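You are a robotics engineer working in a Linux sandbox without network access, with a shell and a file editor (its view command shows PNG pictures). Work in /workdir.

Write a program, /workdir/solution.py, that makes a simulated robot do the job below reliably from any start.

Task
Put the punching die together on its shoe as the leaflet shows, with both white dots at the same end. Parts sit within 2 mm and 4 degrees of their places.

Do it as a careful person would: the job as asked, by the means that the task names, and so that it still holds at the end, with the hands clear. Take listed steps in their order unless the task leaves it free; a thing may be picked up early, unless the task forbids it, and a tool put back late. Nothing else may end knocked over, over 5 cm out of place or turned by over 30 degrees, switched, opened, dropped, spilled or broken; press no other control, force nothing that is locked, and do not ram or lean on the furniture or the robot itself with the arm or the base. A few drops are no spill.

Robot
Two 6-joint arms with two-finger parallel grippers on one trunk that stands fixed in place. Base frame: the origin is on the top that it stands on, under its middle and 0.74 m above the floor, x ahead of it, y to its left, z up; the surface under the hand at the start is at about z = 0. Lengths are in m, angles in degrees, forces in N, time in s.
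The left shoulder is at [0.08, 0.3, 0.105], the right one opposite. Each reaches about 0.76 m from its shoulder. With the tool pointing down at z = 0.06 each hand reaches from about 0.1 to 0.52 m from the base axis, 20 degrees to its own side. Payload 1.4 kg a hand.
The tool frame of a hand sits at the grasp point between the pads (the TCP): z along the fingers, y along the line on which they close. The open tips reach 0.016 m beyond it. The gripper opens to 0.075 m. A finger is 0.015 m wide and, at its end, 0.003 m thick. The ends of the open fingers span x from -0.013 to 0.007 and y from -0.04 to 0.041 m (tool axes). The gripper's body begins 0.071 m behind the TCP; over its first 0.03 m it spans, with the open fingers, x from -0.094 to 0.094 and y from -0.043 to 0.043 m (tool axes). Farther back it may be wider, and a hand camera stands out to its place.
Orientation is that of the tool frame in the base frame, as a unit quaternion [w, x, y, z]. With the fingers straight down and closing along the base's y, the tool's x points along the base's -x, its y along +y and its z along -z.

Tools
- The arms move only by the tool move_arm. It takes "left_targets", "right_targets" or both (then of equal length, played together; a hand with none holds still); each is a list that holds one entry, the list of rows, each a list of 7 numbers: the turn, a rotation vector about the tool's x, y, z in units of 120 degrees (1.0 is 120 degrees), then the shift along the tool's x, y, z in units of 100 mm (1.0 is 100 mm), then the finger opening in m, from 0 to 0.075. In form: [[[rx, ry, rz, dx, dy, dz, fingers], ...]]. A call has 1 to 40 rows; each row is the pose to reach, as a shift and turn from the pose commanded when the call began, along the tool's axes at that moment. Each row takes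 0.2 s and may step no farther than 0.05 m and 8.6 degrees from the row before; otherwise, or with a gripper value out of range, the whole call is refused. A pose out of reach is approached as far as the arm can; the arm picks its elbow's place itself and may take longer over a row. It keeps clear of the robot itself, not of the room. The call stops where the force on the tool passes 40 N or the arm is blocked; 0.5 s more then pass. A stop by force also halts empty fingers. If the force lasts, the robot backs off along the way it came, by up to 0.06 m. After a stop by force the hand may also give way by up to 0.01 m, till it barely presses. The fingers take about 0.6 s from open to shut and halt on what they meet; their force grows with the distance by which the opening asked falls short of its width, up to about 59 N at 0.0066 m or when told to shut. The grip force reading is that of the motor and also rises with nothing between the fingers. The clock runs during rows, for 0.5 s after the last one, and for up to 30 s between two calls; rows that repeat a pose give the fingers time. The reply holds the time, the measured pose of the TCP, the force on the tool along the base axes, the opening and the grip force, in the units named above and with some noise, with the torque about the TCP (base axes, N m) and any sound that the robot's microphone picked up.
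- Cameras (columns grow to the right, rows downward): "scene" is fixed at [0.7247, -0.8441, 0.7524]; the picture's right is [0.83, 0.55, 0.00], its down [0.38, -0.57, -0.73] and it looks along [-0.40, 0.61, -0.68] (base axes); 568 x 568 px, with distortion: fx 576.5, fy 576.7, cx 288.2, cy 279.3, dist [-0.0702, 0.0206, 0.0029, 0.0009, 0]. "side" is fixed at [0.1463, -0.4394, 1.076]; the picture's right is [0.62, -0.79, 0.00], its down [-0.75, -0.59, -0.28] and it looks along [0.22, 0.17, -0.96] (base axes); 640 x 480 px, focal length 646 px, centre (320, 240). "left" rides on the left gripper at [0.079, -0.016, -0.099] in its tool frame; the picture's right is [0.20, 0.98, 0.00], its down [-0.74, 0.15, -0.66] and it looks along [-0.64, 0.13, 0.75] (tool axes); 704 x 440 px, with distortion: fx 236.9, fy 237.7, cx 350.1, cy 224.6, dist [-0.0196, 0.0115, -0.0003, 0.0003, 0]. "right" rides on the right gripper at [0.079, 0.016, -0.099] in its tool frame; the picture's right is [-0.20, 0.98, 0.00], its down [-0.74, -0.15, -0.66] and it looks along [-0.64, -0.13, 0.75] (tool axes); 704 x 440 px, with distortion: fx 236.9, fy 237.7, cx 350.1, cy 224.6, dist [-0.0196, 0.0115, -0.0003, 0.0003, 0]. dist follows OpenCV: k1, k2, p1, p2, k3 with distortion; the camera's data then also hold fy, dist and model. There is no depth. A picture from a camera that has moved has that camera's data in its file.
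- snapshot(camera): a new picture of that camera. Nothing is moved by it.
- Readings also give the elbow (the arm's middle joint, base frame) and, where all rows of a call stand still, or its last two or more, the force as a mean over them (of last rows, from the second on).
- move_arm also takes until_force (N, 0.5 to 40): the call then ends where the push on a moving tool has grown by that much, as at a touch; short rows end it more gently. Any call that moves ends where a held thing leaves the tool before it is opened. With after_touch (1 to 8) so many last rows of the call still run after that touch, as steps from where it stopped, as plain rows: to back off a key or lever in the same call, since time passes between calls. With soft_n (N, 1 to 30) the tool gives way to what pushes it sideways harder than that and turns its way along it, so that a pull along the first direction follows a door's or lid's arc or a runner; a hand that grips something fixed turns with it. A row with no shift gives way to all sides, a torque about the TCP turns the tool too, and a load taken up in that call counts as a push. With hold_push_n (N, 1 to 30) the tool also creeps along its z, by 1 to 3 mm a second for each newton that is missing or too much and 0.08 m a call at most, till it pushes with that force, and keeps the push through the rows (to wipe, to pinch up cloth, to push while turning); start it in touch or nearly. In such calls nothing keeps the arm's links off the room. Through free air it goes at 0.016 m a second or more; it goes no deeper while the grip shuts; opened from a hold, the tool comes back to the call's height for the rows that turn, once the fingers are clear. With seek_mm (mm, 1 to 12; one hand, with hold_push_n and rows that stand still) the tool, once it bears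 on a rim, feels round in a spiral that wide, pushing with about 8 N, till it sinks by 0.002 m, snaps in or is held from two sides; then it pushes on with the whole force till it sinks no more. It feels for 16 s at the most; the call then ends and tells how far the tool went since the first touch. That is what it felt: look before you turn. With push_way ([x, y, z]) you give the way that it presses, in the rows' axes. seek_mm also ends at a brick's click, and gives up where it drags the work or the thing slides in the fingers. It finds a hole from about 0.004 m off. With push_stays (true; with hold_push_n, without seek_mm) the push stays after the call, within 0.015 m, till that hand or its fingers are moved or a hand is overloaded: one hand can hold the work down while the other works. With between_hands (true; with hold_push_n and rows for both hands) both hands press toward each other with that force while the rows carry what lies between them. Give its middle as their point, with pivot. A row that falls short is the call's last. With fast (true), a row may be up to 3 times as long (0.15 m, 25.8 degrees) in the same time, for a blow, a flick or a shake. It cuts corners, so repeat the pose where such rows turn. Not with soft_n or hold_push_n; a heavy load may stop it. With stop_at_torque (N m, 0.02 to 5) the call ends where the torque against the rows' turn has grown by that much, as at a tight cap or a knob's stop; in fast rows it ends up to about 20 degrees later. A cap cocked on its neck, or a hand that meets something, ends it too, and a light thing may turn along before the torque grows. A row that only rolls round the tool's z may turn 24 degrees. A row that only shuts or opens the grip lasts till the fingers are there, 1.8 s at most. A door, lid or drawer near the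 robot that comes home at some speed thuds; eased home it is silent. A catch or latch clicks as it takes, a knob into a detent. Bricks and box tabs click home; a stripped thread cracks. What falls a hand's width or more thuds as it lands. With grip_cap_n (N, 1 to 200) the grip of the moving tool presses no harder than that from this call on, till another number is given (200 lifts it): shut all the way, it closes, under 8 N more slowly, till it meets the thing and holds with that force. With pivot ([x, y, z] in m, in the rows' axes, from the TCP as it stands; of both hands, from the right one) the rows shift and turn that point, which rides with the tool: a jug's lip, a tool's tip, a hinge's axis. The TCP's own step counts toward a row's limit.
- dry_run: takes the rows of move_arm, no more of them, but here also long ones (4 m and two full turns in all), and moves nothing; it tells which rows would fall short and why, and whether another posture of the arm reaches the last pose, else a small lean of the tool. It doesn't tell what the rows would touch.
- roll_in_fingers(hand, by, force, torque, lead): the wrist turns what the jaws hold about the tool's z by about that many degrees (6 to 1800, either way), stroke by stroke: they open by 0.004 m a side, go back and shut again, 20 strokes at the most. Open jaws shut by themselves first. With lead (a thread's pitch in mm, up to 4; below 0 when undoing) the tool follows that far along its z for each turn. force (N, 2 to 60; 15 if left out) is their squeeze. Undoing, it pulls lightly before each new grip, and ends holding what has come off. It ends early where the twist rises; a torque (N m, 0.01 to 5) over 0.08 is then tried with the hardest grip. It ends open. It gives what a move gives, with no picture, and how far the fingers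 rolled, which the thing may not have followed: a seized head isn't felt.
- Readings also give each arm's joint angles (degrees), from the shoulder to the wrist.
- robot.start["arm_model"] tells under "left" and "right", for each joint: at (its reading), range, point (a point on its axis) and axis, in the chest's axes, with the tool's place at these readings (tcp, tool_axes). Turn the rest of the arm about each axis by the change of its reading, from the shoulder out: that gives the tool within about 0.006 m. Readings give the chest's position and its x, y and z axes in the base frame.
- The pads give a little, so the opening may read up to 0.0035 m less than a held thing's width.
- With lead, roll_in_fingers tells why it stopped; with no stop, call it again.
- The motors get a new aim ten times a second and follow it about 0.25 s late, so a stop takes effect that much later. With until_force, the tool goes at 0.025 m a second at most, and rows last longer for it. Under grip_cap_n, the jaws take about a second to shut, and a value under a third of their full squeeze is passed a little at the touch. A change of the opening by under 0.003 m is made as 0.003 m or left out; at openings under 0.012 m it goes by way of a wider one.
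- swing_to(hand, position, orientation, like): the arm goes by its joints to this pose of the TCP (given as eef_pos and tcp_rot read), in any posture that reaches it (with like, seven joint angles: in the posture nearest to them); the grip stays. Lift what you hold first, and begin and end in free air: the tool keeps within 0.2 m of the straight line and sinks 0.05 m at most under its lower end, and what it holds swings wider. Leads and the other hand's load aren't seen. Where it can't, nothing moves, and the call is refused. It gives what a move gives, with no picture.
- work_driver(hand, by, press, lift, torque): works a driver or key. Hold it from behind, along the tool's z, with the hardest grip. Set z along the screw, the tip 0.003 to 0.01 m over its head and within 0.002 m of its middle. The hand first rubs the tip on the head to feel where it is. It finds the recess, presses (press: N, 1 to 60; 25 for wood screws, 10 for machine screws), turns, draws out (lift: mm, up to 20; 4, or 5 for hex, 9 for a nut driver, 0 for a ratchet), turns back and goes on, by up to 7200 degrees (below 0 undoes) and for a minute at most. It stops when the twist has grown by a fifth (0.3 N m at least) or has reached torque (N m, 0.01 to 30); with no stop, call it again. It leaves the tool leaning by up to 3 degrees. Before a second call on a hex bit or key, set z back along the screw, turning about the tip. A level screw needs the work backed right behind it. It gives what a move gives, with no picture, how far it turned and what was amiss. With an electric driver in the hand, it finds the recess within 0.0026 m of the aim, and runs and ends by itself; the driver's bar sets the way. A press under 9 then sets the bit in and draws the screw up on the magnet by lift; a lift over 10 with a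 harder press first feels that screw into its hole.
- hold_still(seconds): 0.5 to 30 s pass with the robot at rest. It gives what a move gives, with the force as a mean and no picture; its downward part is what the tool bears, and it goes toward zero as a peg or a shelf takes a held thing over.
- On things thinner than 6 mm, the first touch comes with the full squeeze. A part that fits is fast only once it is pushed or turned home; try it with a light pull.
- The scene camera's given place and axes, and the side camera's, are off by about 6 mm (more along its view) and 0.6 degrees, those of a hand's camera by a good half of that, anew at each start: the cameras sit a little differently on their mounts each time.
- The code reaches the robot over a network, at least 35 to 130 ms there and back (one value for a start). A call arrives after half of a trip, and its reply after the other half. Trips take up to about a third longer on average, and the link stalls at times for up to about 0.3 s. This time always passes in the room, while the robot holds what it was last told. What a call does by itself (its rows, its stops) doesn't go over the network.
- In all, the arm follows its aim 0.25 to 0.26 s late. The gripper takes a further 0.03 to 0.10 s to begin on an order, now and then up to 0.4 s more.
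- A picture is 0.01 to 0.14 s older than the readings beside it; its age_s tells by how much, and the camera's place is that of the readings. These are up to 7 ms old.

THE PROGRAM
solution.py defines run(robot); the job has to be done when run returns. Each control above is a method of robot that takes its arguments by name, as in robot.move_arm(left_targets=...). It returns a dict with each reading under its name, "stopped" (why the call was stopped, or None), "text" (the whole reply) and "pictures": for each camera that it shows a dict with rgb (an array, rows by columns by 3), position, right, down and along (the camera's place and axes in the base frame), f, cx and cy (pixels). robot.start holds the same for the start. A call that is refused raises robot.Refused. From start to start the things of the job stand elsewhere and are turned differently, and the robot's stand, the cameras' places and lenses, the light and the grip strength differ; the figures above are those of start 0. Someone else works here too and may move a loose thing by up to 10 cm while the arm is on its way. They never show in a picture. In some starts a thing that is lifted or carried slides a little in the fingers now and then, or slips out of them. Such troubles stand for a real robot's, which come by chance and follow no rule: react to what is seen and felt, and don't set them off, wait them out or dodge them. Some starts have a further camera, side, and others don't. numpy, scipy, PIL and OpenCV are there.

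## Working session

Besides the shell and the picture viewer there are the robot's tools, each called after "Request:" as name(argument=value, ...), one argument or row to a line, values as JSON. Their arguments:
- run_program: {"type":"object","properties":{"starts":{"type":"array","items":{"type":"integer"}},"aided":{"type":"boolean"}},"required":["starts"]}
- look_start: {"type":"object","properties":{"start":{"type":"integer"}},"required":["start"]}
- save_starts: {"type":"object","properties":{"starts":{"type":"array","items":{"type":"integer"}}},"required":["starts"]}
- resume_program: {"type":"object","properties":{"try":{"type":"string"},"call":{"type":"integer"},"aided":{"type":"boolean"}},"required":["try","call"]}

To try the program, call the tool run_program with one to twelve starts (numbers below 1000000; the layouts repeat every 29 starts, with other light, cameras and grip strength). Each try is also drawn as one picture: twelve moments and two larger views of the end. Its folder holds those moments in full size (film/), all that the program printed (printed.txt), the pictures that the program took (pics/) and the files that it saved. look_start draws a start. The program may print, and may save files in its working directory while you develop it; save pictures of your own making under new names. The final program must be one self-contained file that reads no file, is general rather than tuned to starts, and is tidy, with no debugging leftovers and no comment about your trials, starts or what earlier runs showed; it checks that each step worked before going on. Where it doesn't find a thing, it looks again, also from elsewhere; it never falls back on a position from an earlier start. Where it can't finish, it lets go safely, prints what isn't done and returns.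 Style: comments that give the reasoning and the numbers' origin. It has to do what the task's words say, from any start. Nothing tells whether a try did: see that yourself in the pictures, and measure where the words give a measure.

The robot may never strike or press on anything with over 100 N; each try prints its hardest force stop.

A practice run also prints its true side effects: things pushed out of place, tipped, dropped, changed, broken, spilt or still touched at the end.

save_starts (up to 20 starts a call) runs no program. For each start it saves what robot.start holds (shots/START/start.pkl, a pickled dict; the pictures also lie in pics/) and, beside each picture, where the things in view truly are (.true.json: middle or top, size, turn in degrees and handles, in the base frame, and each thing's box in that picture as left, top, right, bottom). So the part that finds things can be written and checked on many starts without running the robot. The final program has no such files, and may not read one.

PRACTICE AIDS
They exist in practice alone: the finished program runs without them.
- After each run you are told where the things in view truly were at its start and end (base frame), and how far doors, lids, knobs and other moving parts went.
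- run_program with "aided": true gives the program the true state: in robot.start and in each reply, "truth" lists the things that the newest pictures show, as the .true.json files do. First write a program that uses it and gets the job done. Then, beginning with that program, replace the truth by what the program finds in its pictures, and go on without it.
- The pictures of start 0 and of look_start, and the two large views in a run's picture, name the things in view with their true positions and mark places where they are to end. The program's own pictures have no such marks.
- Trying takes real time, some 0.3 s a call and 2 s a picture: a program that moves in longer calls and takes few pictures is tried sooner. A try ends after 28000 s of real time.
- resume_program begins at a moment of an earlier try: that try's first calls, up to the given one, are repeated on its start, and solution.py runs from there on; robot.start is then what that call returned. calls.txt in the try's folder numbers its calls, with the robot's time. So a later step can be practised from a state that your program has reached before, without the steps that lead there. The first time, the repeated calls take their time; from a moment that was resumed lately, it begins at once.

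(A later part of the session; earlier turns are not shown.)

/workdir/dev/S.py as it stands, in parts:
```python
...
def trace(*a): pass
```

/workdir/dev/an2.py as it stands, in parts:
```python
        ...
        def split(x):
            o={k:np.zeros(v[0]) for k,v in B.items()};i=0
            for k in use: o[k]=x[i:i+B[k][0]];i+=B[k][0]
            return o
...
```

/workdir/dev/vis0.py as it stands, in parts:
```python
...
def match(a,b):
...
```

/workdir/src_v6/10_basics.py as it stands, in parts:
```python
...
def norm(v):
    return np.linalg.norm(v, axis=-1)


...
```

```bash
cd /workdir && cat src/70_plan.py
```

```text
# ---------------------------------------------------------------------------
# Planning: which hand takes a part, from where, and by which way.
# ---------------------------------------------------------------------------

# The steep pitches serve to stand up a part that has fallen over.
PITCHES, HEADINGS = np.arange(-60, 66, 5) * DEG, np.arange(0, 360, 10) * DEG
HANDY = (PITCHES > -42 * DEG) & (PITCHES < 52 * DEG)  # at these a part can be set down without the gripper meeting the bench

# The width that is gripped, and the fingertips' height over the part's foot (mm): low on flat parts,
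# and on the others high enough to stay over whatever the part goes into.
GRIPS = {SMALL_BUTTON: (21.8, 20.5), LARGE_BUTTON: (27.6, 20.5), PILLAR: (15.9, 72), COLLAR: (28, 3), STRIPPER: (36, 2),
         RED_SPRING: (20, 12), YELLOW_SPRING: (26, 12), SMALL_PUNCH: (18, 37.5), LARGE_PUNCH: (24, 37.5), TOP_PLATE: (20, 23)}
TAKE_ROOM, RELEASE_ROOM = 14 * MM, 8 * MM  # how much wider than the part the fingers open
OUT_OF_RACK = 45 * MM
PUNCHES = (SMALL_PUNCH, LARGE_PUNCH)

# Balls (x, y, z, radius in mm) that fill a finger, y counted outward from its pad, and the rest of the gripper.
FINGER_BALLS = np.array([(x, r, z, r) for z, r, xs in ((14.5, 1.5, (5.5, 2, -2)), (9, 2.2, (5, 0, -6)), (2, 3, (4, -4, -12)),
                                                       (-8, 4, (3, -5, -13, -21)), (-19, 6, (1, -10, -20, -30)),
                                                       (-33, 9, (-2, -20, -38)), (-53, 13, (-6, -28, -50)),
                                                       (-55, 5, (-68, -78, -89))) for x in xs]) * MM
BODY_BALLS = np.array([(x, y, z, 12) for x in (-12, -35, -58, -81) for y in (-33, -11, 11, 33) for z in (-77, -103)]
                      + [(-44, 0, -130, 34), (-44, 0, -166, 36), (25, 0, -120, 14), (55, 0, -118, 16)]) * MM
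CAMERA_BALL = np.array([86, 17, -107, 15]) * MM
# The wrist's motors and the forearm: link, place on it and radius.
LINK_BALLS = [(3, (0.04, 0, 0.074), 0.04), (3, (0.07, 0, 0.074), 0.04), (3, (0, 0, 0), 0.05)] + [
    (2, (-0.06, 0, z), 0.04) for z in (0.06, 0.12, 0.18)]

TRUNK = Kind("trunk", [rod(130, 0, 75), rod(70, 75, 900)])
ARM_FOOT = Kind("arm's foot", [Box(0.08, 0.21, 0, 0.022), rod(80, 0, 75), rod(110, 75, 150)])
WALL = Kind("wall", [Solid(list(itertools.product((-1.2, 1.2), (0, 0.2), (0, 1.0))))])
BENCH_LOW, BENCH_HIGH = (-0.1, -0.75), (0.9, 0.75)
CLUTTER_HEIGHT = 0.08  # of what else stands on the bench: tins and cartons


def over_fingertips(kind):
    """The height of a held part's top over the fingertips, which is also how far it can slide down and stay held."""
    return kind.height - GRIPS[kind][1] * MM


def pinch(spot, tips, heading, pitch):
    """The tool with its pads over a spot and the fingertips' lower corner at that height."""
    under_pad = 4 * MM * np.cos(pitch) + 5 * MM * abs(np.sin(pitch))
    return tool_pose(spot * [1, 1, 0] + (tips + under_pad)[..., None] * UP, heading, pitch) @ shift(-PAD)


def grasps(kind):
    """Tool poses in the part's frame, by pitch and heading."""
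    pitch, heading = np.meshgrid(PITCHES, HEADINGS, indexing="ij")
    return pinch(np.zeros(3), GRIPS[kind][1] * MM, heading, pitch)


def loose_grasps(thing):
    """Grasps that reach farther than the proper ones and hold well enough for dragging.

    Gives tool poses, their costs, the turn that the shutting jaws give the thing, and the opening.
    """
    kind = thing.kind
    if thing.directed:
        # Anywhere along a plate or a fallen part, and askew by as much as the jaws' opening allows.
        axis = 2 * kind.round
        low, high = kind.points[:, axis].min(), kind.points[:, axis].max()
        along = [0] if kind.squat else np.linspace(-1, 1, 5 if kind.round else 11)
        askew = [0] if kind.round else range(-40, 41, 10)
        along, askew, end, pitch = np.array(list(itertools.product(along, askew, (0, 180), range(-30, 56, 5)))).T
        spots = apply(thing.pose, np.outer((low + high) / 2 + 0.38 * along * (high - low), np.eye(3)[axis]))
        heading = np.arctan2(*thing.pose[1::-1, axis]) + (end + askew) * DEG
        tools = pinch(spots, apply(thing.pose, kind.points)[:, 2].min() + 2 * MM, heading, pitch * DEG)
        costs = (askew / 20) ** 2 + along ** 2 + (pitch / 35) ** 2 + 10 * (pitch < -10)
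        return tools, costs, askew * DEG, GRIPS[kind][0] * MM + RELEASE_ROOM if kind.round else OPEN
    # Rolled jaws lift the camera off the bench, but the upper one has to stay under the part's top.
    # Should they slip, they had better push the part back than away.
    rolls, beyond = (range(-40, 41, 5), (0, 3)) if kind.squat else ([0], [0])
    heading, pitch, roll, beyond, under = np.array(list(itertools.product(
        range(0, 360, 5), range(36, 69, 2), rolls, beyond, (1.5, 3.5, 6) if kind.squat else (1.5,)))).T
    rise = kind.radius * np.tan(np.arcsin(abs(np.sin(roll * DEG)) * np.sin(pitch * DEG)))
    pads = thing.pose[:3, 3] + spin(2, heading * DEG)[:, :3, 0] * beyond[:, None] * MM + np.outer(kind.height - rise - under * MM, UP)
    tools = tool_pose(pads, heading * DEG, pitch * DEG) @ spin(2, roll * DEG) @ shift(-PAD)
    return tools, (roll / 20) ** 2 + (3 - beyond) / 2 + (6 - under) / 3, np.zeros(len(tools)), (GRIPS[kind][0] + 2) * MM + TAKE_ROOM


def hovering(tool, kind):
    """The pose from which a part is looked at and approached: fingertips 25 mm over it, and drawn back as they lean."""
    rise = 25 * MM + over_fingertips(kind)
    back = -tool[..., :3, 2] * [1, 1, 0]
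    return shift(rise * (UP + 0.7 * back)) @ tool


def same_when_turned(kind, costs):
    """Each heading's cost if the part may be turned in the ways that leave it as it was."""
    if kind.round:
        return np.broadcast_to(costs.min(-1, keepdims=True), costs.shape)
    return np.minimum(costs, np.roll(costs, len(HEADINGS) // 2, -1)) if kind is TOP_PLATE else costs


def across(only):
    """The headings that will do: all, or only the two at which the jaws close across a part's x."""
    return np.arange(len(HEADINGS)) % (len(HEADINGS) // 2 if only else 1) == 0


def within_range(q):
    return ((q > LOWEST) & (q < HIGHEST)).all(-1)


def posture_cost(q):
    """Low for a bent elbow and a wrist near its middle. With the elbow at 34 degrees, 8 mm of reach are left."""
    cost = sum((np.maximum(least * DEG - q[..., 2], 0) / (scale * DEG)) ** 2 for least, scale in ((50, 25), (34, 5)))
    cost = cost + (q[..., 4] / (45 * DEG)) ** 2 + (q[..., 5] / (120 * DEG)) ** 2
    return np.where(within_range(q), cost, np.inf)


def pitch_cost():
    """At 10 degrees the fingertips stand right under the wrist, and the camera still looks well down."""
    return ((PITCHES[:, None] - 8 * DEG) / (25 * DEG)) ** 2


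def crowding(gap):
    """The fingers need 25 mm round a part, and 50 mm leave the choice of a grasp free."""
    return np.where(gap > 0.025, np.maximum(0.05 - gap, 0) / 0.02, np.inf)


@functools.lru_cache(maxsize=None)
def surface_points(kind):
    """Points about a centimetre apart on a part's outside."""
    points = []
    for solid in kind.solids:
        low, high = solid.points.min(0), solid.points.max(0)
        levels = np.linspace(low[2], high[2], 2 + int((high[2] - low[2]) / 0.015))
        if isinstance(solid, Cylinder):
            points += [circle(solid.r, z, count=8) for z in levels]
        else:
            points.append(list(itertools.product(np.linspace(low[0], high[0], 17), (low[1], 0, high[1]), levels)))
    return np.vstack(points)


def robot_balls(arm, q, opening, loaded=False):
    """Centres (for each posture) and radii of balls that fill the gripper, the forearm and what it carries."""
    camera = CAMERA_BALL * [1, SIDE[arm.hand], 1, 1]
    fingers = [np.c_[centres, FINGER_BALLS[:, 3]] for centres in on_both_fingers(FINGER_BALLS[:, :3], opening)]
    balls = np.vstack(fingers + [BODY_BALLS, camera])
    if loaded:
        load = surface_points(arm.held.kind)
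        slid = load[load[:, 2] < MM] - (Seat.hover_for(arm.held.kind) - 15 * MM) * UP
        load = apply(arm.in_hand, np.vstack([load, slid]))
        balls = np.vstack([balls, np.c_[load, np.zeros(len(load))]])
    links = link_poses(arm.hand, q)
    centres = [apply(links[link], point)[..., None, :] for link, point, _ in LINK_BALLS]
    return (np.concatenate([apply(arm.pose_at(q), balls[:, :3])] + centres, -2),
            np.r_[balls[:, 3], [radius for _, _, radius in LINK_BALLS]])


class Bench:
    """What is known to stand on the bench, and how much room that leaves."""

    def __init__(self, arms):
        self.arms, self.things = arms, []
        self.fixed = [Thing(TRUNK, np.eye(4))] + [Thing(ARM_FOOT, standing(*arm_base(arm.hand)[:2])) for arm in arms]
        self.to_clutter = None  # for each cell of the bench, the distance to the nearest unknown thing

    def map_clutter(self, sweep):
        """Whatever is neither bare wood nor a known thing is kept clear of as well."""
        for leaflet in (thing for thing in self.things if thing.kind is LEAFLET):
            # The easel has its back to a wall, and the rack is screwed down in line with that wall.
            yaw = yaw_of(leaflet.pose)
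            yaw += sum(wrap(2 * (yaw_of(thing.pose) - yaw)) / 2 for thing in self.things if thing.kind is RACK)
            behind = spin(2, yaw)[:3, 1]
            # The survey has shown that the arms have 0.3 m of room round their bases.
            wall = max(*apply(leaflet.pose, EASEL.points) @ behind, *(arm_base(arm.hand) @ behind + 0.3 for arm in self.arms))
            self.fixed += [Thing(EASEL, leaflet.pose), Thing(WALL, spin(2, yaw) @ shift(0, wall))]
        bare, *above = sweep.seen_against_wood((0.0, 0.025, 0.05))
        cells = np.dstack([sweep.spot(np.moveaxis(np.indices(sweep.shape), 0, -1)), np.full(sweep.shape, 5 * MM)])
        known = np.any([thing.distance(cells) < 0.025 for thing in self.things + self.fixed if thing.kind is not WALL], 0)
        # Slivers under 3 cm are what parts hide from the cameras, not things.
        clutter = cv2.morphologyEx((~(bare | np.any(above, 0) | known)).astype(np.uint8), cv2.MORPH_OPEN, np.ones((15, 15)))
        self.to_clutter = cv2.distanceTransform(1 - clutter, cv2.DIST_L2, 3) * sweep.CELL

    def beside_clutter(self, points):
        cells = np.clip(((points[..., :2] - BENCH_LOW) / Sweep.CELL).astype(int), 0, np.array(self.to_clutter.shape) - 1)
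        return self.to_clutter[cells[..., 0], cells[..., 1]]

    def room(self, arm, q, opening, loaded=False, ignore=(), also=()):
        """For each posture, the narrowest gap between the arm and anything else, up to 2 cm."""
        if q.size > 6 * 400:
            return in_batches(lambda some: self.room(arm, some, opening, loaded, ignore, also), q, 1, 400)
        centres, radii = robot_balls(arm, q, opening, loaded)
        gaps = np.minimum(centres[..., 2] - radii, 0.02)
        if self.to_clutter is not None:
            gaps = np.minimum(gaps, np.maximum(self.beside_clutter(centres), centres[..., 2] - CLUTTER_HEIGHT) - radii)
        radii = np.broadcast_to(radii, gaps.shape)
        for thing in [thing for thing in self.things if thing not in ignore and thing is not arm.held] + self.fixed + list(also):
            low, high = (pick(apply(thing.pose, thing.kind.points), 0) for pick in (np.min, np.max))
            near = np.maximum(low - centres, centres - high).max(-1) < radii + 0.02
            if near.any():
                gaps[near] = np.minimum(gaps[near], thing.distance(centres[near]) - radii[near])
        gap = gaps.min(-1)
        # The arms' own links, as thick lines: those of the other arm, which is parked, and this one's upper arm.
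        for other in self.arms:
            links = link_poses(other.hand, q if other is arm else other.parked)
            chain = [links[1][..., :3, 3], links[2][..., :3, 3]]
            if other is not arm:
                chain += [links[3][:3, 3], apply(links[3], (0.07, 0, 0.074)), apply(links[5], (0, 0, 0.08)), apply(links[5], WRIST_TO_TCP)]
            for start, end in zip(chain, chain[1:]):
                start, span = start[..., None, :], (end - start)[..., None, :]
                count = -3 if other is arm else None  # the forearm may lie along the upper arm
                offsets = centres[..., :count, :] - start
                along = np.clip((offsets * span).sum(-1) / (span * span).sum(-1), 0, 1)
                thickness = 0.04 if other is arm else 0.08
                gap = np.minimum(gap, (norm(offsets - along[..., None] * span) - radii[..., :count]).min(-1) - thickness)
        return gap

    def costs(self, arm, tools, opening, usable=True, ignore=(), also=(), check=True):
        """The cost of each grasp, given the tool's poses from the lowest to the highest; infinite if it won't do."""
        q = np.array([in_batches(arm.joints_at, tool, 2, 5000) for tool in tools])
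        cost = np.where(usable, posture_cost(q).max(0), np.inf)
        if check and np.isfinite(cost).any():
            open_ = np.isfinite(cost)
            # The fingertips are meant to come within 2 mm of what is under them, so that height is judged apart.
            lowest = self.room(arm, q[0][open_], opening, ignore=ignore, also=also)
            raised = arm.joints_at(shift(5 * MM * UP) @ tools[0][open_])
            postures = np.concatenate([np.where(np.isnan(raised), q[1][open_], raised)[None], q[1:, open_]])
            gap = self.room(arm, postures, opening, ignore=ignore, also=also).min(0)
            cost[open_] += np.where((lowest > 0.5 * MM) & (gap > 2.5 * MM), np.maximum(7 * MM - gap, 0) / (2 * MM), np.inf)
        return cost

    def reach_costs(self, arm, thing, poses):
        """Costs of taking or leaving the thing at each of many poses, by the arm's reach alone."""
        return in_batches(lambda some: self.table_costs(arm, thing, some, False).astype(np.float32), poses, 2, 20)

    def table_costs(self, arm, thing, pose=None, check=True):
        """Costs of taking the thing from where it is, or of taking or leaving it at that pose."""
        kind, place = thing.kind, thing.pose if pose is None else pose
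        tool = place[..., None, None, :, :] @ grasps(kind)
        hover = hovering(tool, kind)
        tools = [tool, shift((hover - tool)[..., :3, 3] / 2) @ tool, hover] if check else [tool, hover]
        if kind is PILLAR:
            tools.append(shift(OUT_OF_RACK * UP) @ tool)
        there = [Thing(kind, pose)] if check and pose is not None else []
        usable = across(kind is STRIPPER or lean_of(place).max() > 45 * DEG)
        return pitch_cost() + self.costs(arm, tools, GRIPS[kind][0] * MM + TAKE_ROOM, usable, [thing] * len(there), there, check)

    def seat_costs(self, arm, thing, seat):
        """Costs of fitting the thing, and for each grasp how far over its seat it has to be let go."""
        kind = thing.kind
        tool = seat.pose @ grasps(kind)
        top = seat.hover - seat.floor
        best, drop = np.full(tool.shape[:2], np.inf), np.zeros(tool.shape[:2])
        for low in np.array([0, 4, 8, 12, 16] if seat.guide is PILLAR else [0]) * MM:
            tools = [shift(height * UP) @ tool for height in np.linspace(low, top, 4)]
            # The fitting is where the pitch matters most; and a longer slide is a little worse.
            cost = self.costs(arm, tools, GRIPS[kind][0] * MM + RELEASE_ROOM, across(kind is STRIPPER), [thing])
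            cost += 4 * pitch_cost() + low / (10 * MM)
            drop[cost < best] = low
            best = np.minimum(best, cost)
        return best, drop

    def best_carry(self, kind, taking, leaving):
        """The cheapest (cost, arm, tool in the part's frame when taken, and when left, index of the latter)."""
        total = np.array([same_when_turned(kind, a) + b for a, b in zip(taking, leaving)])
        hand, pitch, heading = np.unravel_index(total.argmin(), total.shape)
        turns = range(len(HEADINGS)) if kind.round else (0, len(HEADINGS) // 2) if kind is TOP_PLATE else (0,)
        first = min(((heading + turn) % len(HEADINGS) for turn in turns), key=lambda i: taking[hand][pitch, i])
        return Carry(total.min(), self.arms[hand], grasps(kind)[pitch, first], grasps(kind)[pitch, heading], (hand, pitch, heading))

    def gaps_round(self, thing, poses):
        """For each of these poses, the gap between the thing and its nearest neighbour."""
        if poses.size > 16 * 1000:
            return in_batches(lambda some: self.gaps_round(thing, some), poses, 2, 1000)
        feet = apply(poses, surface_points(thing.kind)[::2]) * [1, 1, 0] + 5 * MM * UP
        return np.min([other.distance(feet) for other in self.things + self.fixed if other is not thing]
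                      + [self.beside_clutter(feet)], 0).min(-1)

    def free_spots(self, thing):
        """Spots of bare bench 3 cm apart, the turns that matter there, and a cost for each that grows as room runs out."""
        spots = np.array(list(itertools.product(np.arange(0.1, 0.6, 0.03), np.arange(-0.66, 0.67, 0.03))))
        reach = np.min([norm(spots - arm_base(arm.hand)[:2]) for arm in self.arms], 0)
        spots = shift(np.c_[spots, np.zeros(len(spots))][(reach > 0.18) & (reach < 0.53)])
        yaws = HEADINGS[:1] if thing.kind.round else HEADINGS
        cost = crowding(self.gaps_round(thing, spots[:, None] @ spin(2, yaws)))
        return spots[np.isfinite(cost).any(1)], yaws, cost[np.isfinite(cost).any(1)]

    def fitting(self, thing, seat, taking=None):
        """The best carry to the seat, given the costs of taking the thing."""
        costs, drops = zip(*(self.seat_costs(arm, thing, seat) for arm in self.arms))
        carry = self.best_carry(thing.kind, np.zeros_like(costs) if taking is None else taking, costs)
        carry.drop = np.array(drops)[carry.index]
        return carry, costs

    def plan(self, thing, seat):
        """The next carry of the thing toward its seat: straight there, or to a spot from which that is easier."""
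        kind = thing.kind
        taking = [self.table_costs(arm, thing) for arm in self.arms]
        for hand, pitch in thing.missed:
            taking[hand][max(pitch - 1, 0):pitch + 2] += 4
        best, fitting = self.fitting(thing, seat, taking)
        # A carry more is worth about 30 degrees of pitch at the seat, and more for a part that topples easily.
        extra = 12 if kind.slender else 3
        least = extra + np.min(taking) + np.min(fitting)
        if best.cost <= least + 1 or not np.isfinite(least):
            return best
        # Spots are ranked by the arms' reach alone, which is quick, and only the first ones checked for room.
        spots, yaws, crowded = self.free_spots(thing)
        any_way = Thing(TOP_PLATE if kind is STRIPPER else kind, None)
        there = np.array([self.reach_costs(arm, any_way, spots) for arm in self.arms])
        legs = [np.array([same_when_turned(kind, cost) for cost in ends], np.float32)[:, None] for ends in (taking, fitting)]
        arrive, leave = (np.array([(np.roll(there, -turn, -1) + leg).min((0, 2, 3)) for turn in range(len(yaws))]).T for leg in legs)
        nearer = 20 + 20 * norm(spots[:, :2, 3] - seat.pose[:2, 3])[:, None]  # where even that takes a further carry
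        rank = arrive + np.minimum(leave, nearer) + crowded + extra
        for _ in range(24):
            spot, turn = np.unravel_index(rank.argmin(), rank.shape)
            if not rank[spot, turn] < best.cost:
                break
            pose = spots[spot] @ spin(2, yaws[turn])
            there = [self.table_costs(arm, thing, pose) for arm in self.arms]
            relay = self.best_carry(kind, taking, there)
            relay.cost += min(self.best_carry(kind, there, fitting).cost, nearer[spot, 0]) + crowded[spot, turn] + extra
            relay.spot = pose
            best = min(best, relay, key=lambda carry: carry.cost)
            rank[spot] = np.inf
        return best

    def choose(self, things, seat):
        """The best carry or drag for any of these things, and that thing. One that lies may be stood on either end."""
        def plans(planner):
            for thing in things:
                poses = [thing.pose]
                if thing.fallen and len(thing.kind.solids) == 1:
                    poses.append(thing.pose @ shift(thing.kind.height * UP) @ spin(0, np.pi))
                for thing.pose in poses:
                    yield planner(thing), thing, thing.pose

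        best, thing, pose = min(plans(lambda thing: self.plan(thing, seat)), key=lambda plan: plan[0].cost)
        if not np.isfinite(best.cost) or best.spot is None and not HANDY[best.index[1]]:
            drag, other, lying = min(plans(self.plan_drag), key=lambda plan: plan[0].cost)
            if drag.cost < best.cost:
                best, thing, pose = drag, other, lying
        thing.pose = pose
        return best, thing

    def still_fits(self, carry, seat):
        costs, drops = self.seat_costs(carry.arm, carry.arm.held, seat)
        carry.drop = drops[carry.index[1:]]
        return costs[carry.index[1:]] < carry.cost + 3

    def spot_for(self, arm):
        """A pose close by in which the arm can leave what it holds, just as it holds it."""
        thing = arm.held
        spots, yaws, crowded = self.free_spots(thing)
        poses = spots[:, None] @ spin(2, HEADINGS)
        tools = poses @ inverse(arm.in_hand)
        tools = np.array([tools, hovering(tools, thing.kind)])
        cost = crowded + norm(spots[:, None, :3, 3] - thing.middle) / 0.15
        likely = cost + self.costs(arm, tools, 0, check=False)
        cost = cost + self.costs(arm, shift(3 * MM * UP) @ tools, arm.width + RELEASE_ROOM, likely < np.sort(likely, None)[400])
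        if not np.isfinite(cost.min()):
            raise Hopeless(f"there is no place to put the {thing.kind.name} down")
        return poses[np.unravel_index(cost.argmin(), cost.shape)]

    def plan_drag(self, thing):
        """For a thing that cannot be taken where it is: a loose grasp, and a place near by to drag it to."""
        tools, costs, turns, opening = loose_grasps(thing)
        costs = np.array([costs + self.costs(arm, [tools, hovering(tools, thing.kind)], opening) for arm in self.arms])
        hands, which = np.nonzero(np.isfinite(costs))
        if not len(hands):
            return Drag(np.inf, None, None, opening, None)
        pads = apply(tools[which], PAD)
        turned = shift(pads) @ spin(2, np.outer([0.5, 1], turns[which])) @ shift(-pads) @ thing.pose
        costs = costs[hands, which] + np.maximum(10 * MM - self.gaps_round(thing, turned).min(0), 0) / (2 * MM)
        drags = []
        for i in np.argsort(costs)[:4]:
            arm, tool = self.arms[hands[i]], tools[which[i]]
            cost, path = self.best_drag(thing, turned[1, i], arm, tool, opening)
            drags.append(Drag(costs[i] + cost, arm, inverse(thing.pose) @ tool, opening, path))
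        return min(drags, key=lambda drag: drag.cost)

    def best_drag(self, thing, pose, arm, tool, opening):
        """The cost and the moves of the best straight drag for a thing that the tool holds in that pose."""
        steps, ground = np.arange(-0.12, 0.121, 0.03), Thing(thing.kind, pose).ground
        ends = np.array([(0, 0, turn * DEG, x, y, 0) for turn in range(-50, 51, 25) for x in steps for y in steps])
        moves = ground @ twist(ends * np.linspace(0, 1, 7)[1:, None, None]) @ inverse(ground)
        gaps = self.gaps_round(thing, moves @ pose)
        # A little of its weight is taken, which keeps the fingertips off the bench.
        moves, places = shift(3 * MM * UP) @ moves, moves[-1] @ pose
        tools = np.concatenate([moves @ tool, hovering(moves[-1:] @ tool, thing.kind)])
        cost = self.costs(arm, tools, opening, gaps.min(0) > min(self.gaps_round(thing, pose) - MM, 12 * MM), [thing]) / 2
        cost += crowding(np.maximum(gaps[-1], 0.026)) + norm(ends[:, 3:]) / 0.08 + 2 * ends[:, 2] ** 2
        # A place from which it still cannot be taken counts by how near it is to the middle of an arm's range.
        far = 20 + 100 * np.min([abs(norm(places[:, :2, 3] - arm_base(one.hand)[:2]) - 0.35) for one in self.arms], 0)
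        likely = cost + np.min([self.reach_costs(one, thing, places)[:, HANDY].min((1, 2)) for one in self.arms] + [far], 0)
        best = np.inf, None
        for i in np.argsort(likely)[:12]:
            if likely[i] < best[0]:
                taking = min([self.table_costs(one, thing, places[i])[HANDY].min() for one in self.arms] + [far[i]])
                best = min(best, (cost[i] + taking, moves[:, i]), key=lambda one: one[0])
        return best

    def way_to(self, arm, goal):
        """Postures that lead to the goal with room to spare: lifted at the shoulder as far as it takes."""
        def lifted(q, angle):
            return np.clip(q + np.array([0, -1, 0, 1, 0, 0]) * angle * DEG, LOWEST, np.maximum(HIGHEST, q))

        def folded(q):
            return np.r_[q[0], FOLDED[1:4], q[4:] / 2]

        ways = [[lifted(arm.q, a), lifted(goal, b)] for a, b in sorted(itertools.product((0, 6, 13, 22, 34), repeat=2), key=sum)]
        ways += [[lifted(arm.q, a), folded(arm.q), folded(goal), lifted(goal, b)] for a in (6, 22) for b in (6, 22)]
        best, widest = None, 0
        for way in ways:
            corners = np.array([arm.q] + way + [goal])
            q = np.vstack([np.linspace(a, b, 2 + int(abs(b - a).max() / (1.5 * DEG))) for a, b in zip(corners, corners[1:])])
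            gap = self.room(arm, q, arm.width if arm.held else max(arm.width, arm.opening), arm.held is not None)
            # Near its ends a way cannot have more room than they have; from there on it wants 15 mm.
            tips = arm.pose_at(q)[:, :3, 3]
            wanted = np.minimum(15 * MM, np.minimum(*(max(gap[end] - MM, -0.02) + norm(tips - tips[end]) / 8 for end in (0, -1))))
            spare = (gap - wanted).min() + 10 * MM
            if spare > widest:
                best, widest = corners[1:], spare
            if spare >= 10 * MM:
                break
        if best is None:
            raise Trouble(f"no free way for the {arm.hand} arm")
        return [q for q, before in zip(best, [arm.q] + list(best)) if abs(q - before).max() > 1e-6] or [goal]


Drag = collections.namedtuple("Drag", "cost arm taken opening moves")


class Carry:
    def __init__(self, cost, arm, taken, left, index):
        self.cost, self.arm, self.taken, self.left, self.index = cost, arm, taken, left, index
        self.spot = None  # where the part is set down on the bench, if it does not go to its seat
        self.drop = 0.0  # how far over its seat it is let go


class Seat:
    """A part's place on the shoe, and the entrances through which its foot has to find its way there."""

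    def __init__(self, shoe, kind, x, floor, *entrances):
        self.shoe, self.kind, self.x, self.floor = shoe, kind, x * MM, floor * MM
        self.entrances = [(height * MM, guide) for height, guide in entrances]
        self.entry, self.guide = self.entrances[0]
        self.hover = self.entry + self.hover_for(kind)  # the height of the part's foot as it arrives
        self.thing = None  # the part that has been fitted here
        self.helped = 0  # how often it had to be helped down after it was let go
        self.feet = np.array([rim.mean(0) * [1, 0, 0] for rim in kind.rims[:2]] or [np.zeros(3)])  # where it has to enter

    @staticmethod
    def hover_for(kind):
        """High enough that a part which has slid down in the fingers on its way still touches nothing."""
        return np.clip(over_fingertips(kind) + 5 * MM, 15 * MM, 35 * MM)

    @property
    def pose(self):
        return self.shoe.pose @ shift(self.x, 0, self.floor)

    def has_entered(self, thing):
        """Whether a part is in line with the seat, between it and the entrance. On a rim, it leans by 9 degrees at most."""
        offset = (thing.pose - self.pose)[:3, 3]
        return lean_of(thing.pose) < 11 * DEG and norm(offset[:2]) < 3 * MM and -4 * MM < offset[2] < self.entry - self.floor + 4 * MM

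    def is_filled_by(self, thing):
        """The task allows 2 mm and 4 degrees; a picture tells a height to about 0.5 mm and a lean to 1 degree.

        A punch's head has play, which blurs its height; but a punch is either home or 7 mm proud.
        """
        proud, lean = (3.5 * MM, 4 * DEG) if self.kind in PUNCHES else (1.2 * MM, 2.5 * DEG)
        return self.has_entered(thing) and thing.pose[2, 3] < self.floor + proud and lean_of(thing.pose) < lean


# The leaflet's steps in their order: part, place along the shoe, height of its foot when seated, and the
# height and owner of each entrance (mm). The small button, the red spring and the small punch go at the dot's end.
STEPS = [
    (SMALL_BUTTON, -25, 5, (24, SHOE)), (LARGE_BUTTON, 25, 5, (24, SHOE)),
    (PILLAR, -74, 5, (24, SHOE)), (PILLAR, 74, 5, (24, SHOE)),
    (COLLAR, -74, 24, (117, PILLAR)), (COLLAR, 74, 24, (117, PILLAR)),
    (STRIPPER, 0, 38, (117, PILLAR)),
    (RED_SPRING, -25, 46.3, (49, STRIPPER)), (YELLOW_SPRING, 25, 46.3, (49, STRIPPER)),
    (SMALL_PUNCH, -25, 38.6, (74, RED_SPRING), (46, STRIPPER)), (LARGE_PUNCH, 25, 38.6, (74, YELLOW_SPRING), (46, STRIPPER)),
    (TOP_PLATE, 0, 84.7, (117, PILLAR)),
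]
```

```bash
cd /workdir && cat dev/hook.py && grep -n "" runs/026_start385/calls.txt | sed -n 195,215p | cut -c1-220
```

```text
import sys,os,time,json,traceback;sys.path.insert(0,'/workdir/dev')
import store
np.set_printoptions(precision=2,suppress=True,linewidth=200)
class Spy:
    def __init__(s,r): s.r,s.n,s.start,s.Refused,s.last,s.truth=r,0,r.start,r.Refused,r.start,None
    def __getattr__(s,k):
        def f(**a):
            out=getattr(s.r,k)(**a);s.n+=1
            if 'truth' in out: s.truth=out['truth']
            if k=='snapshot' and 'SURVEY' not in SEEN: [SEEN.setdefault((t['name'],tuple(t['centre']),t['tilt']),1) for t in s.truth or []]
            if k!='snapshot': s.last=out
            if out.get('stopped'): say('STOPPED',out['stopped'],'|',out['text'][:300])
            return out
        return f
def say(*a): print(SPY.n,*a,file=LOG,flush=True)
def fm(v,u=1,p=1): return '['+' '.join('%.*f'%(p,x/u) for x in np.ravel(v))+']'
STEERS=[]
SEEN={}
def show_truth():
    for t in SPY.truth or []:
        k=(t['name'],tuple(t['centre']),t['tilt'])
        if k not in SEEN:
            if SEEN.get('started'): say('   truth',t['name'],t['centre'],t['yaw'],'tilt',t['tilt'],t['foot_top_z'])
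            SEEN[k]=1
    if SPY.truth: SEEN['started']=1
def trace(what,*a):
    if what in('steer','down'):
        arm,pose,free=a;point=arm.in_hand[:3,3] if arm.held else PAD;e=apply(arm.pose,point)-apply(pose,point);h=unit(apply(pose,point)[:2]-arm_base(arm.hand)[:2])
        say(' down ' if what=='down' else ' glide' if free else ' push ','z%.1f'%(apply(pose,point)[2]/MM),'rtz',fm([e[:2]@h,e[1]*h[0]-e[0]*h[1],e[2]],MM),'turn',fm(untwist(arm.pose@inverse(pose))[:3],DEG),'eq',fm(arm.q-arm.goal,DEG,1),'Fz %.0f'%SPY.last[arm.hand+'_wrist_force'][2])
        STEERS.append((what,arm.hand,arm.goal.copy(),arm.q.copy(),arm.aim.copy(),arm.way.copy(),free,arm.held and arm.held.kind.name,SPY.n))
    elif what=='travel':
        arm,goal=a;say(' travel',arm.hand,fm(goal,DEG,0),'err',fm((arm.pose-arm.pose_at(goal))[:3,3],MM),'bias',fm(arm.bias,DEG))
        STEERS.append((what,arm.hand,arm.goal.copy(),arm.q.copy(),arm.aim.copy(),arm.way.copy(),True,arm.held and arm.held.kind.name,SPY.n))
    elif what=='press':
        arm,point,force=a;say(' press %d'%force,'z%.1f'%((apply(arm.pose,point)[2]+force*FLEX)/MM),'F',fm(SPY.last.get(arm.hand+'_mean force',SPY.last[arm.hand+'_wrist_force']),1,0),'lag',fm(arm.aim-arm.q-arm.bias,DEG))
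    elif what=='trouble':
        job,e=a;say('TROUBLE',e,'| width %.1f'%(job.arm.width/MM),'tool',fm(job.arm.pose[:3,3],MM,0))
        trace('look',job,job.snapshot(job.arm));show_truth()
    elif what=='survey':
        SEEN['SURVEY']=SEEN['started']=1;job=a[0];say('SURVEY',len(job.bench.things),'missing',[k.name for k in set(PARTS+[SHOE,RACK,LEAFLET]) if sum(t.kind is k for t in job.bench.things)<max(1,PARTS.count(k))],'errors',*[fm(x.errors[:6],DEG) for x in job.arms])
    elif what=='look':
        job,p=a;C=job.calibration;n=len(C.pictures)-1
        say(' look','grain',len(getattr(p,'grain',[])),'links',sum(len(l) for l in C.links if n in l[0,:2]),'own',fm(p.own[:3],DEG,2),fm(p.own[3:],MM))
        keep=job.calibration;job.calibration=None;tc=job.bench.to_clutter;job.bench.to_clutter=None
        store.dump((job,p,SPY.truth),'look%03d.pkl'%SPY.n,globals(),SPY);job.calibration=keep;job.bench.to_clutter=tc
    elif what=='fit':
        w,t,f=a;say('  fit',w,t.kind.name,'sup %.2f n %d'%(f.support,f.count),'x',fm(f.x[:3],DEG),fm(f.x[3:6],MM),'%.2f'%f.x[6],'doubt',fm(f.doubt[:3],DEG,2),fm(f.doubt[3:6],MM,2))
    elif what=='inhand':
        t,an,tried,best=a;i=[x is best for x in tried].index(True);d=untwist(inverse(an)@best[1]@inverse(t.pose)@an)
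        say('  note slid' if i else '  inhand',i,t.kind.name,fm(d[:3],DEG),fm(d[3:],MM),'ev',fm([x[0] for x in tried],1,0),'sup %.2f n %d'%(best[2].support,best[2].count))
    elif what=='held':
        arm,c=a;d=untwist(inverse(c.left)@inverse(arm.in_hand));say('  held off (tool axes)',fm(d[:3],DEG),fm(d[3:],MM))
    elif what=='search':
        k,spot,found=a;say('  note search',k.name,fm(spot,1,2),*['%.2f%s%s'%(s,'L' if t.fallen else 'U',fm(t.middle,MM,0)) for s,t in sorted(found,key=lambda x:-x[0])[:3]],'t %.0f'%(time.time()-T0))
    elif what=='plan' and isinstance(a[2],Drag):
        seat,t,c=a
        if c.arm: T=t.pose@c.taken;say('PLAN relay drag',t.kind.name,fm(t.middle[:2],1,3),c.arm.hand,'cost %.1f pitch %.0f roll %.0f skew %.0f'%(c.cost,np.arccos(-T[2,2])/DEG,np.arcsin(T[2,1])/DEG,np.arcsin(c.taken[0,1])/DEG*(not t.kind.round)),fm((c.moves[-1]@t.pose-t.pose)[:2,3],MM,0),'turn %.0f'%(untwist(c.moves[-1])[2]/DEG)) if c.moves is not None else 0
    elif what=='plan':
        seat,t,c=a;say('PLAN',t.kind.name,round(seat.x/MM),'at',fm(t.pose[:2,3],1,3),c.arm.hand,'cost %.1f'%c.cost,'pitch %.0f'%(PITCHES[c.index[1]]/DEG),'drop %.0f'%(c.drop/MM),'' if c.spot is None else 'relay '+fm(c.spot[:2,3],1,2),'t %.0f'%(time.time()-T0))
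    elif what=='checkpoint':
        store.dump(a[0],'cp%03d.pkl'%SPY.n,globals(),SPY);say('CHECKPOINT')
        show_truth()
        if sum(s.thing is not None for s in a[0].seats)>=CFG.get('until',99): raise KeyboardInterrupt
    else: say(' ',what,*a)
def run(robot):
    global SPY,LOG,T0,CFG
    SPY=Spy(robot);LOG=open('trace.txt','w');T0=time.time();CFG=json.load(open('/workdir/dev/cfg.json'))
    try:
        if robot.start.get('time_s',1)>0:
            job=store.load(CFG['resume'],globals(),SPY);SPY.n=int(CFG['resume'][-7:-4])
            SEEN['SURVEY']=1;job.__dict__.setdefault('lost',[]);old=job.seats;job.seats=[Seat(job.shoe,*s) for s in STEPS]
            for s,o in zip(job.seats,old): s.thing=o.thing
            for t in job.bench.things: t.__dict__.setdefault('doubted',0);t.__dict__.setdefault('missed',[])
        else: job=Job(SPY)
        if CFG.get('test'): globals()[CFG['test']](job)
        else: job.work();job.leave()
    except KeyboardInterrupt: pass
    except Hopeless as e: print('Not done:',e);say('TROUBLE hopeless',e);job.leave()
    except Exception: print(traceback.format_exc()[-400:]);say(traceback.format_exc())
    import pickle;pickle.dump(STEERS,open('steers.pkl','wb'))
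    import resource;print('calls',SPY.n,'real',round(time.time()-T0),'MB',resource.getrusage(resource.RUSAGE_SELF).ru_maxrss//1024)
195:195 361.7 s snapshot
196:196 363.9 s move_arm
197:197 366.3 s move_arm
198:198 366.4 s snapshot
199:199 373.6 s move_arm
200:200 374.8 s move_arm
201:201 374.9 s snapshot
202:202 375.6 s snapshot
203:203 376.6 s move_arm
204:204 378.5 s move_arm
205:205 378.6 s snapshot
206:206 379.9 s move_arm
207:207 380.1 s snapshot
208:208 385.5 s move_arm
209:209 385.6 s snapshot
210:210 388.3 s move_arm
211:211 390.6 s move_arm
212:212 392.0 s move_arm
213:213 393.7 s move_arm
214:214 393.8 s snapshot
215:215 395.4 s move_arm
```

```bash
cd /workdir && awk '$1>=185 && $1<=260' runs/026_start385/trace.txt | grep -v " look \|fit assembly\|CHECKP" | cut -c1-260 | head -70; cat dev/drop.py
```

```text
185  down  z27.5 rtz [0.2 0.5 -0.1] turn [-0.1 -0.1 0.2] eq [0.1 -0.0 0.1 -0.1 0.0 -0.1] Fz -6
186  push  z22.5 rtz [0.0 0.9 1.6] turn [-0.0 -0.0 0.2] eq [0.2 -0.0 -0.3 0.3 0.0 -0.1] Fz 1
187  push  z21.1 rtz [0.7 0.7 1.9] turn [-0.1 -0.1 0.2] eq [0.1 -0.0 -0.4 0.2 -0.0 -0.1] Fz 1
188  push  z19.8 rtz [1.0 0.3 1.2] turn [-0.1 -0.2 0.1] eq [0.1 -0.0 -0.2 0.0 0.0 -0.1] Fz 1
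189  push  z18.4 rtz [1.1 0.1 2.4] turn [-0.1 -0.2 0.1] eq [0.0 -0.0 -0.5 0.3 -0.0 -0.1] Fz -1
189   note aside 1.3
189   note try 0 offset [0. 0.] tried [0.3  0.89] deep 3.2
190   fit swung pillar sup 0.69 n 61 x [-0.0 -0.1 0.0] [0.0 0.0 0.0] -0.01 doubt [0.00 0.35 0.00] [0.10 0.00 0.09]
190   note depth [2.84] off [0.77 0.04]
191  push  z12.3 rtz [0.8 0.2 0.1] turn [0.0 -0.1 0.1] eq [-0.0 0.1 -0.1 -0.0 -0.1 -0.0] Fz 1
192  push  z3.5 rtz [0.7 0.9 0.4] turn [0.0 -0.1 0.2] eq [0.1 -0.0 -0.1 -0.1 -0.1 -0.1] Fz 7
193  press -1 z79.7 F [-1 -0 -1] lag [-0.1 0.1 -0.1 0.2 -0.1 0.0]
194  press -1 z79.4 F [2 -2 -0] lag [-0.1 -0.2 0.1 -0.2 -0.2 0.0]
195   fit swung pillar sup 0.68 n 54 x [-0.0 0.0 -0.0] [-0.0 -0.0 -0.0] -0.01 doubt [0.00 0.36 0.00] [0.10 0.00 0.09]
195   note pillar True [ 0.64  0.33 -0.24] 0.2
197  glide z134.2 rtz [0.2 -0.1 1.4] turn [0.0 -0.1 -0.2] eq [-0.0 0.0 -0.3 0.2 -0.0 0.2] Fz -4
198   fit best 0 of 1 pillar sup 0.61 n 84 x [0.1 0.2 0.0] [0.0 -0.0 -0.4] -0.01 doubt [0.16 0.35 0.00] [0.30 0.26 0.76]
198   note proud -0.4 lean 0.2 support 0.61
198 PLAN pillar 74 at [0.198 0.615] left cost 21.9 pitch -40 drop 0  t 489
200  travel left [88 -41 151 30 27 28] err [-0.0 1.0 -0.5] bias [0.1 -0.0 -0.0 0.0 0.2 0.1]
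201   fit loose pillar sup 0.41 n 100 x [0.0 -0.0 -0.1] [-0.1 -1.2 -0.0] 0.01 doubt [0.00 0.00 0.17] [0.56 0.80 0.48]
201 TROUBLE the pillar is not where it was | width 30.0 tool [120 524 82]
203  travel left [54 -9 104 80 -6 -30] err [-67.8 38.7 -78.7] bias [-6.0 6.0 -6.0 6.0 -6.0 -6.0]
206  travel left [81 -10 105 80 3 26] err [41.7 -1.4 -78.9] bias [-6.0 6.0 -6.0 6.0 -6.0 -4.6]
207   fit best 1 of 3 pillar sup 0.72 n 70 x [0.0 0.0 -2.7] [-11.1 -3.6 -0.0] -0.28 doubt [0.00 0.00 0.17] [0.45 0.12 0.00]
207   fit best 0 of 3 pillar sup 0.74 n 72 x [-0.0 -0.0 0.9] [11.2 -2.7 0.0] 0.04 doubt [0.00 0.00 0.18] [0.35 0.12 0.00]
207   fit best 0 of 3 pillar sup 0.41 n 65 x [0.0 0.0 0.9] [-16.6 -2.3 -0.0] -0.09 doubt [0.00 0.00 0.33] [0.74 0.21 0.00]
207   fit best 1 of 3 pillar sup 0.50 n 51 x [-0.0 -0.0 -7.5] [4.6 -7.2 0.0] -0.02 doubt [0.00 0.00 1.24] [0.30 0.79 0.00]
207   fit best 0 of 3 pillar sup 0.29 n 60 x [-0.0 0.0 2.9] [-1.6 5.9 -0.0] -0.03 doubt [0.00 0.00 1.18] [0.33 0.65 0.00]
207   fit best 1 of 3 pillar sup 0.29 n 47 x [0.0 0.0 4.6] [-4.9 -13.4 0.0] 0.13 doubt [0.00 0.00 2.07] [0.47 1.22 0.00]
207   note search pillar [0.16 0.57] 0.53L[161 574 8] 0.52L[159 572 8] 0.51L[174 590 5] t 506
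207 PLAN pillar 74 at [0.199 0.615] left cost 19.9 pitch -40 drop 0  t 508
208  travel left [90 -38 150 31 30 31] err [17.4 7.2 1.6] bias [-3.4 6.0 -6.0 6.0 -6.0 4.5]
209   fit loose pillar sup 0.64 n 108 x [-0.0 0.0 -0.3] [-1.2 -1.2 -0.0] -0.06 doubt [0.00 0.00 0.12] [0.42 0.74 0.40]
210  down  z53.4 rtz [21.7 -3.4 2.8] turn [6.6 -1.8 -0.5] eq [-1.3 0.7 3.7 -12.2 0.5 -2.0] Fz -2
211  glide z12.4 rtz [38.3 1.6 10.9] turn [8.8 -1.0 0.5] eq [-2.1 5.2 0.9 -15.9 -2.0 -1.7] Fz 4
212  push  z7.9 rtz [38.7 12.0 30.8] turn [12.5 -1.5 2.5] eq [-0.1 -0.1 1.5 -15.0 -2.0 -1.9] Fz 3
213   note width 0.0 of 15.9
213 TROUBLE the pillar is not where it was | width 0.0 tool [140 589 46]
216  glide z72.9 rtz [31.3 2.8 -2.1] turn [11.5 -1.8 1.4] eq [-1.2 -1.1 8.6 -21.1 -0.6 -3.6] Fz -4
217  travel left [54 -9 104 80 -7 -30] err [-68.1 74.9 -81.7] bias [-6.0 6.0 -6.0 6.0 -6.0 -6.0]
220  travel left [82 -10 105 80 3 26] err [43.7 34.1 -80.7] bias [-6.0 6.0 -6.0 6.0 -6.0 -6.0]
221   fit best 0 of 3 pillar sup 0.76 n 85 x [0.0 0.0 0.9] [-6.3 -1.2 -0.0] -0.24 doubt [0.00 0.00 0.11] [0.31 0.08 0.00]
221   fit best 0 of 3 pillar sup 0.46 n 76 x [-0.0 -0.0 0.9] [-8.6 -3.0 -0.0] -0.09 doubt [0.00 0.00 0.20] [1.20 0.14 0.00]
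221   fit best 0 of 3 pillar sup 0.69 n 87 x [-0.0 -0.0 0.8] [14.6 -0.2 0.0] 0.01 doubt [0.00 0.00 0.12] [0.43 0.08 0.00]
221   fit best 1 of 3 pillar sup 0.36 n 78 x [0.0 0.0 5.2] [-2.6 -1.3 -0.0] -0.08 doubt [0.00 0.00 1.15] [0.16 1.14 0.00]
221   fit best 0 of 3 pillar sup 0.24 n 59 x [-0.0 -0.0 -5.6] [-2.5 -2.1 0.0] 0.07 doubt [0.00 0.00 2.39] [0.53 1.52 0.00]
221   fit best 2 of 3 pillar sup 0.23 n 52 x [0.0 -0.0 3.6] [-6.9 -4.5 0.0] -0.01 doubt [0.00 0.00 2.48] [0.79 3.05 0.00]
221   note search pillar [0.16 0.57] 0.58L[160 575 8] 0.51L[158 572 8] 0.50L[179 595 6] t 530
221 PLAN pillar 74 at [0.199 0.616] left cost 23.9 pitch -40 drop 0  t 533
222 STOPPED stopped in row 6 (left hand): the force on the tool passed its limit at 96 N (the readings are from after the stop); the commanded pose is now the measured one | time_s: 407.6
222 TROUBLE stopped in row 6 (left hand): the force on the tool passed its limit at 96 N (the readings are from after the stop); the commanded pose is now the measured one | width 29.6 tool [157 572 79]
223 PLAN pillar 74 at [0.199 0.616] left cost 23.9 pitch -40 drop 0  t 540
224  travel left [91 -38 150 31 31 32] err [23.2 23.4 -38.6] bias [1.2 -6.0 -6.0 6.0 -4.8 6.0]
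225   fit loose pillar sup 0.66 n 125 x [0.0 -0.0 -0.1] [1.1 3.6 -1.4] 0.08 doubt [0.00 0.00 0.13] [0.54 0.79 0.15]
226  down  z53.4 rtz [35.1 10.8 7.0] turn [14.3 -0.8 0.8] eq [0.5 0.3 7.7 -22.7 -0.0 -0.5] Fz 2
227 STOPPED stopped in row 7 (left hand): the force on the tool passed its limit at 59 N (the readings are from after the stop); the commanded pose is now the measured one | time_s: 415.7
227 TROUBLE stopped in row 7 (left hand): the force on the tool passed its limit at 59 N (the readings are from after the stop); the commanded pose is now the measured one | width 29.6 tool [131 606 39]
229  glide z72.9 rtz [27.4 -0.2 -23.4] turn [4.6 0.1 0.6] eq [-2.7 5.9 6.0 -17.9 -2.4 -2.6] Fz -4
229 PLAN pillar 74 at [0.200 0.619] left cost 24.5 pitch -50 drop 0 relay [0.16 0.54] t 551
230  travel left [83 -28 141 37 21 30] err [2.9 18.1 -24.4] bias [-1.5 -3.0 -6.0 6.0 -4.7 2.5]
231   fit loose pillar sup 0.59 n 117 x [0.0 -0.0 -0.2] [0.6 -1.2 -0.9] -0.02 doubt [0.00 0.00 0.12] [0.59 0.73 0.35]
232  down  z53.4 rtz [30.5 1.4 -28.9] turn [10.8 -2.0 -0.7] eq [-0.2 3.5 11.3 -25.7 0.7 0.2] Fz 2
233 STOPPED stopped in row 7 (left hand): the force on the tool passed its limit at 40 N (the readings are from after the stop); the commanded pose is now the measured one | time_s: 425.4
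233 TROUBLE stopped in row 7 (left hand): the force on the tool passed its limit at 40 N (the readings are from after the stop); the commanded pose is now the measured one | width 29.6 tool [147 596 18]
235  glide z72.9 rtz [0.8 0.3 -0.4] turn [0.3 0.9 0.1] eq [-0.8 0.0 -0.0 -0.3 -1.3 -0.2] Fz -3
235 PLAN pillar 74 at [0.201 0.618] left cost 27.9 pitch -40 drop 0  t 563
236  travel left [90 -37 150 30 30 32] err [0.4 -0.6 1.5] bias [0.7 0.1 0.1 -0.1 1.0 0.0]
237   fit loose pillar sup 0.24 n 99 x [0.0 -0.0 -3.2] [8.2 -9.8 -0.1] 0.02 doubt [0.00 0.00 0.25] [0.67 0.78 0.50]
238  down  z53.4 rtz [1.7 0.9 5.3] turn [0.4 0.1 0.0] eq [0.1 -0.2 -1.0 0.9 -0.0 0.1] Fz 4
_take=Job.take
DROPPED=collections.Counter()
def take(self,thing,carry):
    _take(self,thing,carry)
    k=thing.kind;arm=self.arm
    if k.slender and not getattr(thing,'was_dropped',0):
        thing.was_dropped=1;DROPPED[k]+=1
        if k is PILLAR and DROPPED[k]==2:
            self.travel(hovering(self.bench.spot_for(arm)@inverse(arm.in_hand),k))
        if k is PILLAR and DROPPED[k]==1:
            arm.glide(shift(0.006,0.004,0)@arm.pose)
        say('DROP',k.name)
        arm.set_opening(arm.width+0.012);arm.set_opening(0)
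        raise Trouble('the held thing left the tool (test)')
Job.take=take
```

```bash
cd /workdir && python3 - <<'E'
import re,glob
import numpy as np
rows=[]
for f in sorted(glob.glob('runs/02[456]_*/trace.txt')):
    for l in open(f):
        m=re.match(r'(\d+)\s+travel (\w+) \[(.*?)\] err \[(.*?)\] bias \[(.*?)\]',l)
        if m:
            q=np.array(m[3].split(),float);e=np.array(m[4].split(),float);b=np.array(m[5].split(),float)
            rows.append((f[5:17],int(m[1]),m[2],q,e,b))
print(len(rows))
E=np.array([np.linalg.norm(r[4]) for r in rows]);print(np.percentile(E,[50,75,90,95,98,99]))
for r in rows:
    if np.linalg.norm(r[4])>22: print(r[0],r[1],r[2][0],r[3],r[4],r[5])
E
```

```text
2031
[ 1.86815417  2.51892815  3.3         4.1158052   7.48628661 41.22728289]
026_start385 203 l [ 54.  -9. 104.  80.  -6. -30.] [-67.8  38.7 -78.7] [-6.  6. -6.  6. -6. -6.]
026_start385 206 l [ 81. -10. 105.  80.   3.  26.] [ 41.7  -1.4 -78.9] [-6.   6.  -6.   6.  -6.  -4.6]
026_start385 217 l [ 54.  -9. 104.  80.  -7. -30.] [-68.1  74.9 -81.7] [-6.  6. -6.  6. -6. -6.]
026_start385 220 l [ 82. -10. 105.  80.   3.  26.] [ 43.7  34.1 -80.7] [-6.  6. -6.  6. -6. -6.]
026_start385 224 l [ 91. -38. 150.  31.  31.  32.] [ 23.2  23.4 -38.6] [ 1.2 -6.  -6.   6.  -4.8  6. ]
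026_start385 230 l [ 83. -28. 141.  37.  21.  30.] [  2.9  18.1 -24.4] [-1.5 -3.  -6.   6.  -4.7  2.5]
026_start385 245 l [ 52.  -9. 105.  80.  -7. -30.] [-22.2  -1.8  36.4] [-3.   6.   6.  -6.   3.8 -3.7]
026_start385 248 l [ 79. -10. 105.  80.   3.  26.] [-11.1  -1.7  39.7] [-6.   6.   6.  -6.  -0.1 -6. ]
026_start385 250 l [ 79. -31. 143.  37.  19.  26.] [-11.1 -14.5  42.3] [-6.   6.   6.  -6.  -4.4 -6. ]
026_start385 259 l [ 51.  -9. 105.  80.  -6. -30.] [-24.4  -6.5  32.5] [-3.4  6.   6.  -6.   4.2 -3. ]
026_start385 262 l [ 79. -10. 105.  80.   3.  26.] [-14.4  -1.8  37.6] [-6.   6.   6.  -6.   0.5 -6. ]
026_start385 264 l [ 43.  -7. 103.  80.  -6. -29.] [-13.3 -19.4  28. ] [-1.5  6.   6.  -6.   5.4 -1. ]
026_start385 266 l [ 69.  -8. 104.  80.   3.  26.] [-19.8  -4.7  36.4] [-6.   6.   6.  -6.   1.6 -6. ]
026_start385 268 l [ -4. -12. 107.  81.  -6. -29.] [-30.8  73.5  18.3] [-6.   6.   6.  -6.   4.3 -6. ]
026_start385 270 l [ 25. -13. 107.  81.   3.  29.] [-10.  -39.1  17.4] [ 2.8  6.   6.  -6.   6.   6. ]
026_start385 272 l [ 22.  17.  78.  66. -12. -24.] [-132.1   85.7   30.9] [-6.   6.   1.8 -6.   6.   6. ]
026_start385 274 l [43. 17. 79. 66.  9. 23.] [-112.7   24.6   71.2] [-6.   6.  -3.4 -6.   6.   6. ]
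026_start385 276 l [ -5.  14.  80.  81.  -6. -24.] [ 30.9 142.7  36.8] [-6.  -1.5  6.  -6.   6.   6. ]
026_start385 278 l [14. 14. 80. 81.  3. 24.] [-62.1 101.8  59.1] [-6.  6.  6. -6.  6.  6.]
026_start385 280 l [ -1.  19.  75.  67. -12. -23.] [-38.6 181.2  -0. ] [-6.  2.  6. -6.  6.  6.]
026_start385 282 l [19. 19. 75. 67.  9. 23.] [-96.2 145.9  55.5] [-6.  6.  6. -6.  6.  6.]
026_start385 285 l [-62. -14. 108.  81.  -6. -27.] [103.5  30.5 -50.2] [-6. -6.  6. -6.  6.  6.]
026_start385 287 l [-33. -13. 108.  82.   4.  32.] [53.7 50.8  9.7] [-6. -6.  6. -5.  6.  6.]
026_start385 289 l [-33.  24.  67.  84.  -5. -22.] [ 13.2 139.6  26.1] [-6.   2.5  0.5 -6.   6.  -3.1]
026_start385 291 l [-17.  25.  66.  85.   2.  24.] [ 19.1 147.9  23.4] [-6.   2.4  5.4 -6.   6.  -4.4]
```

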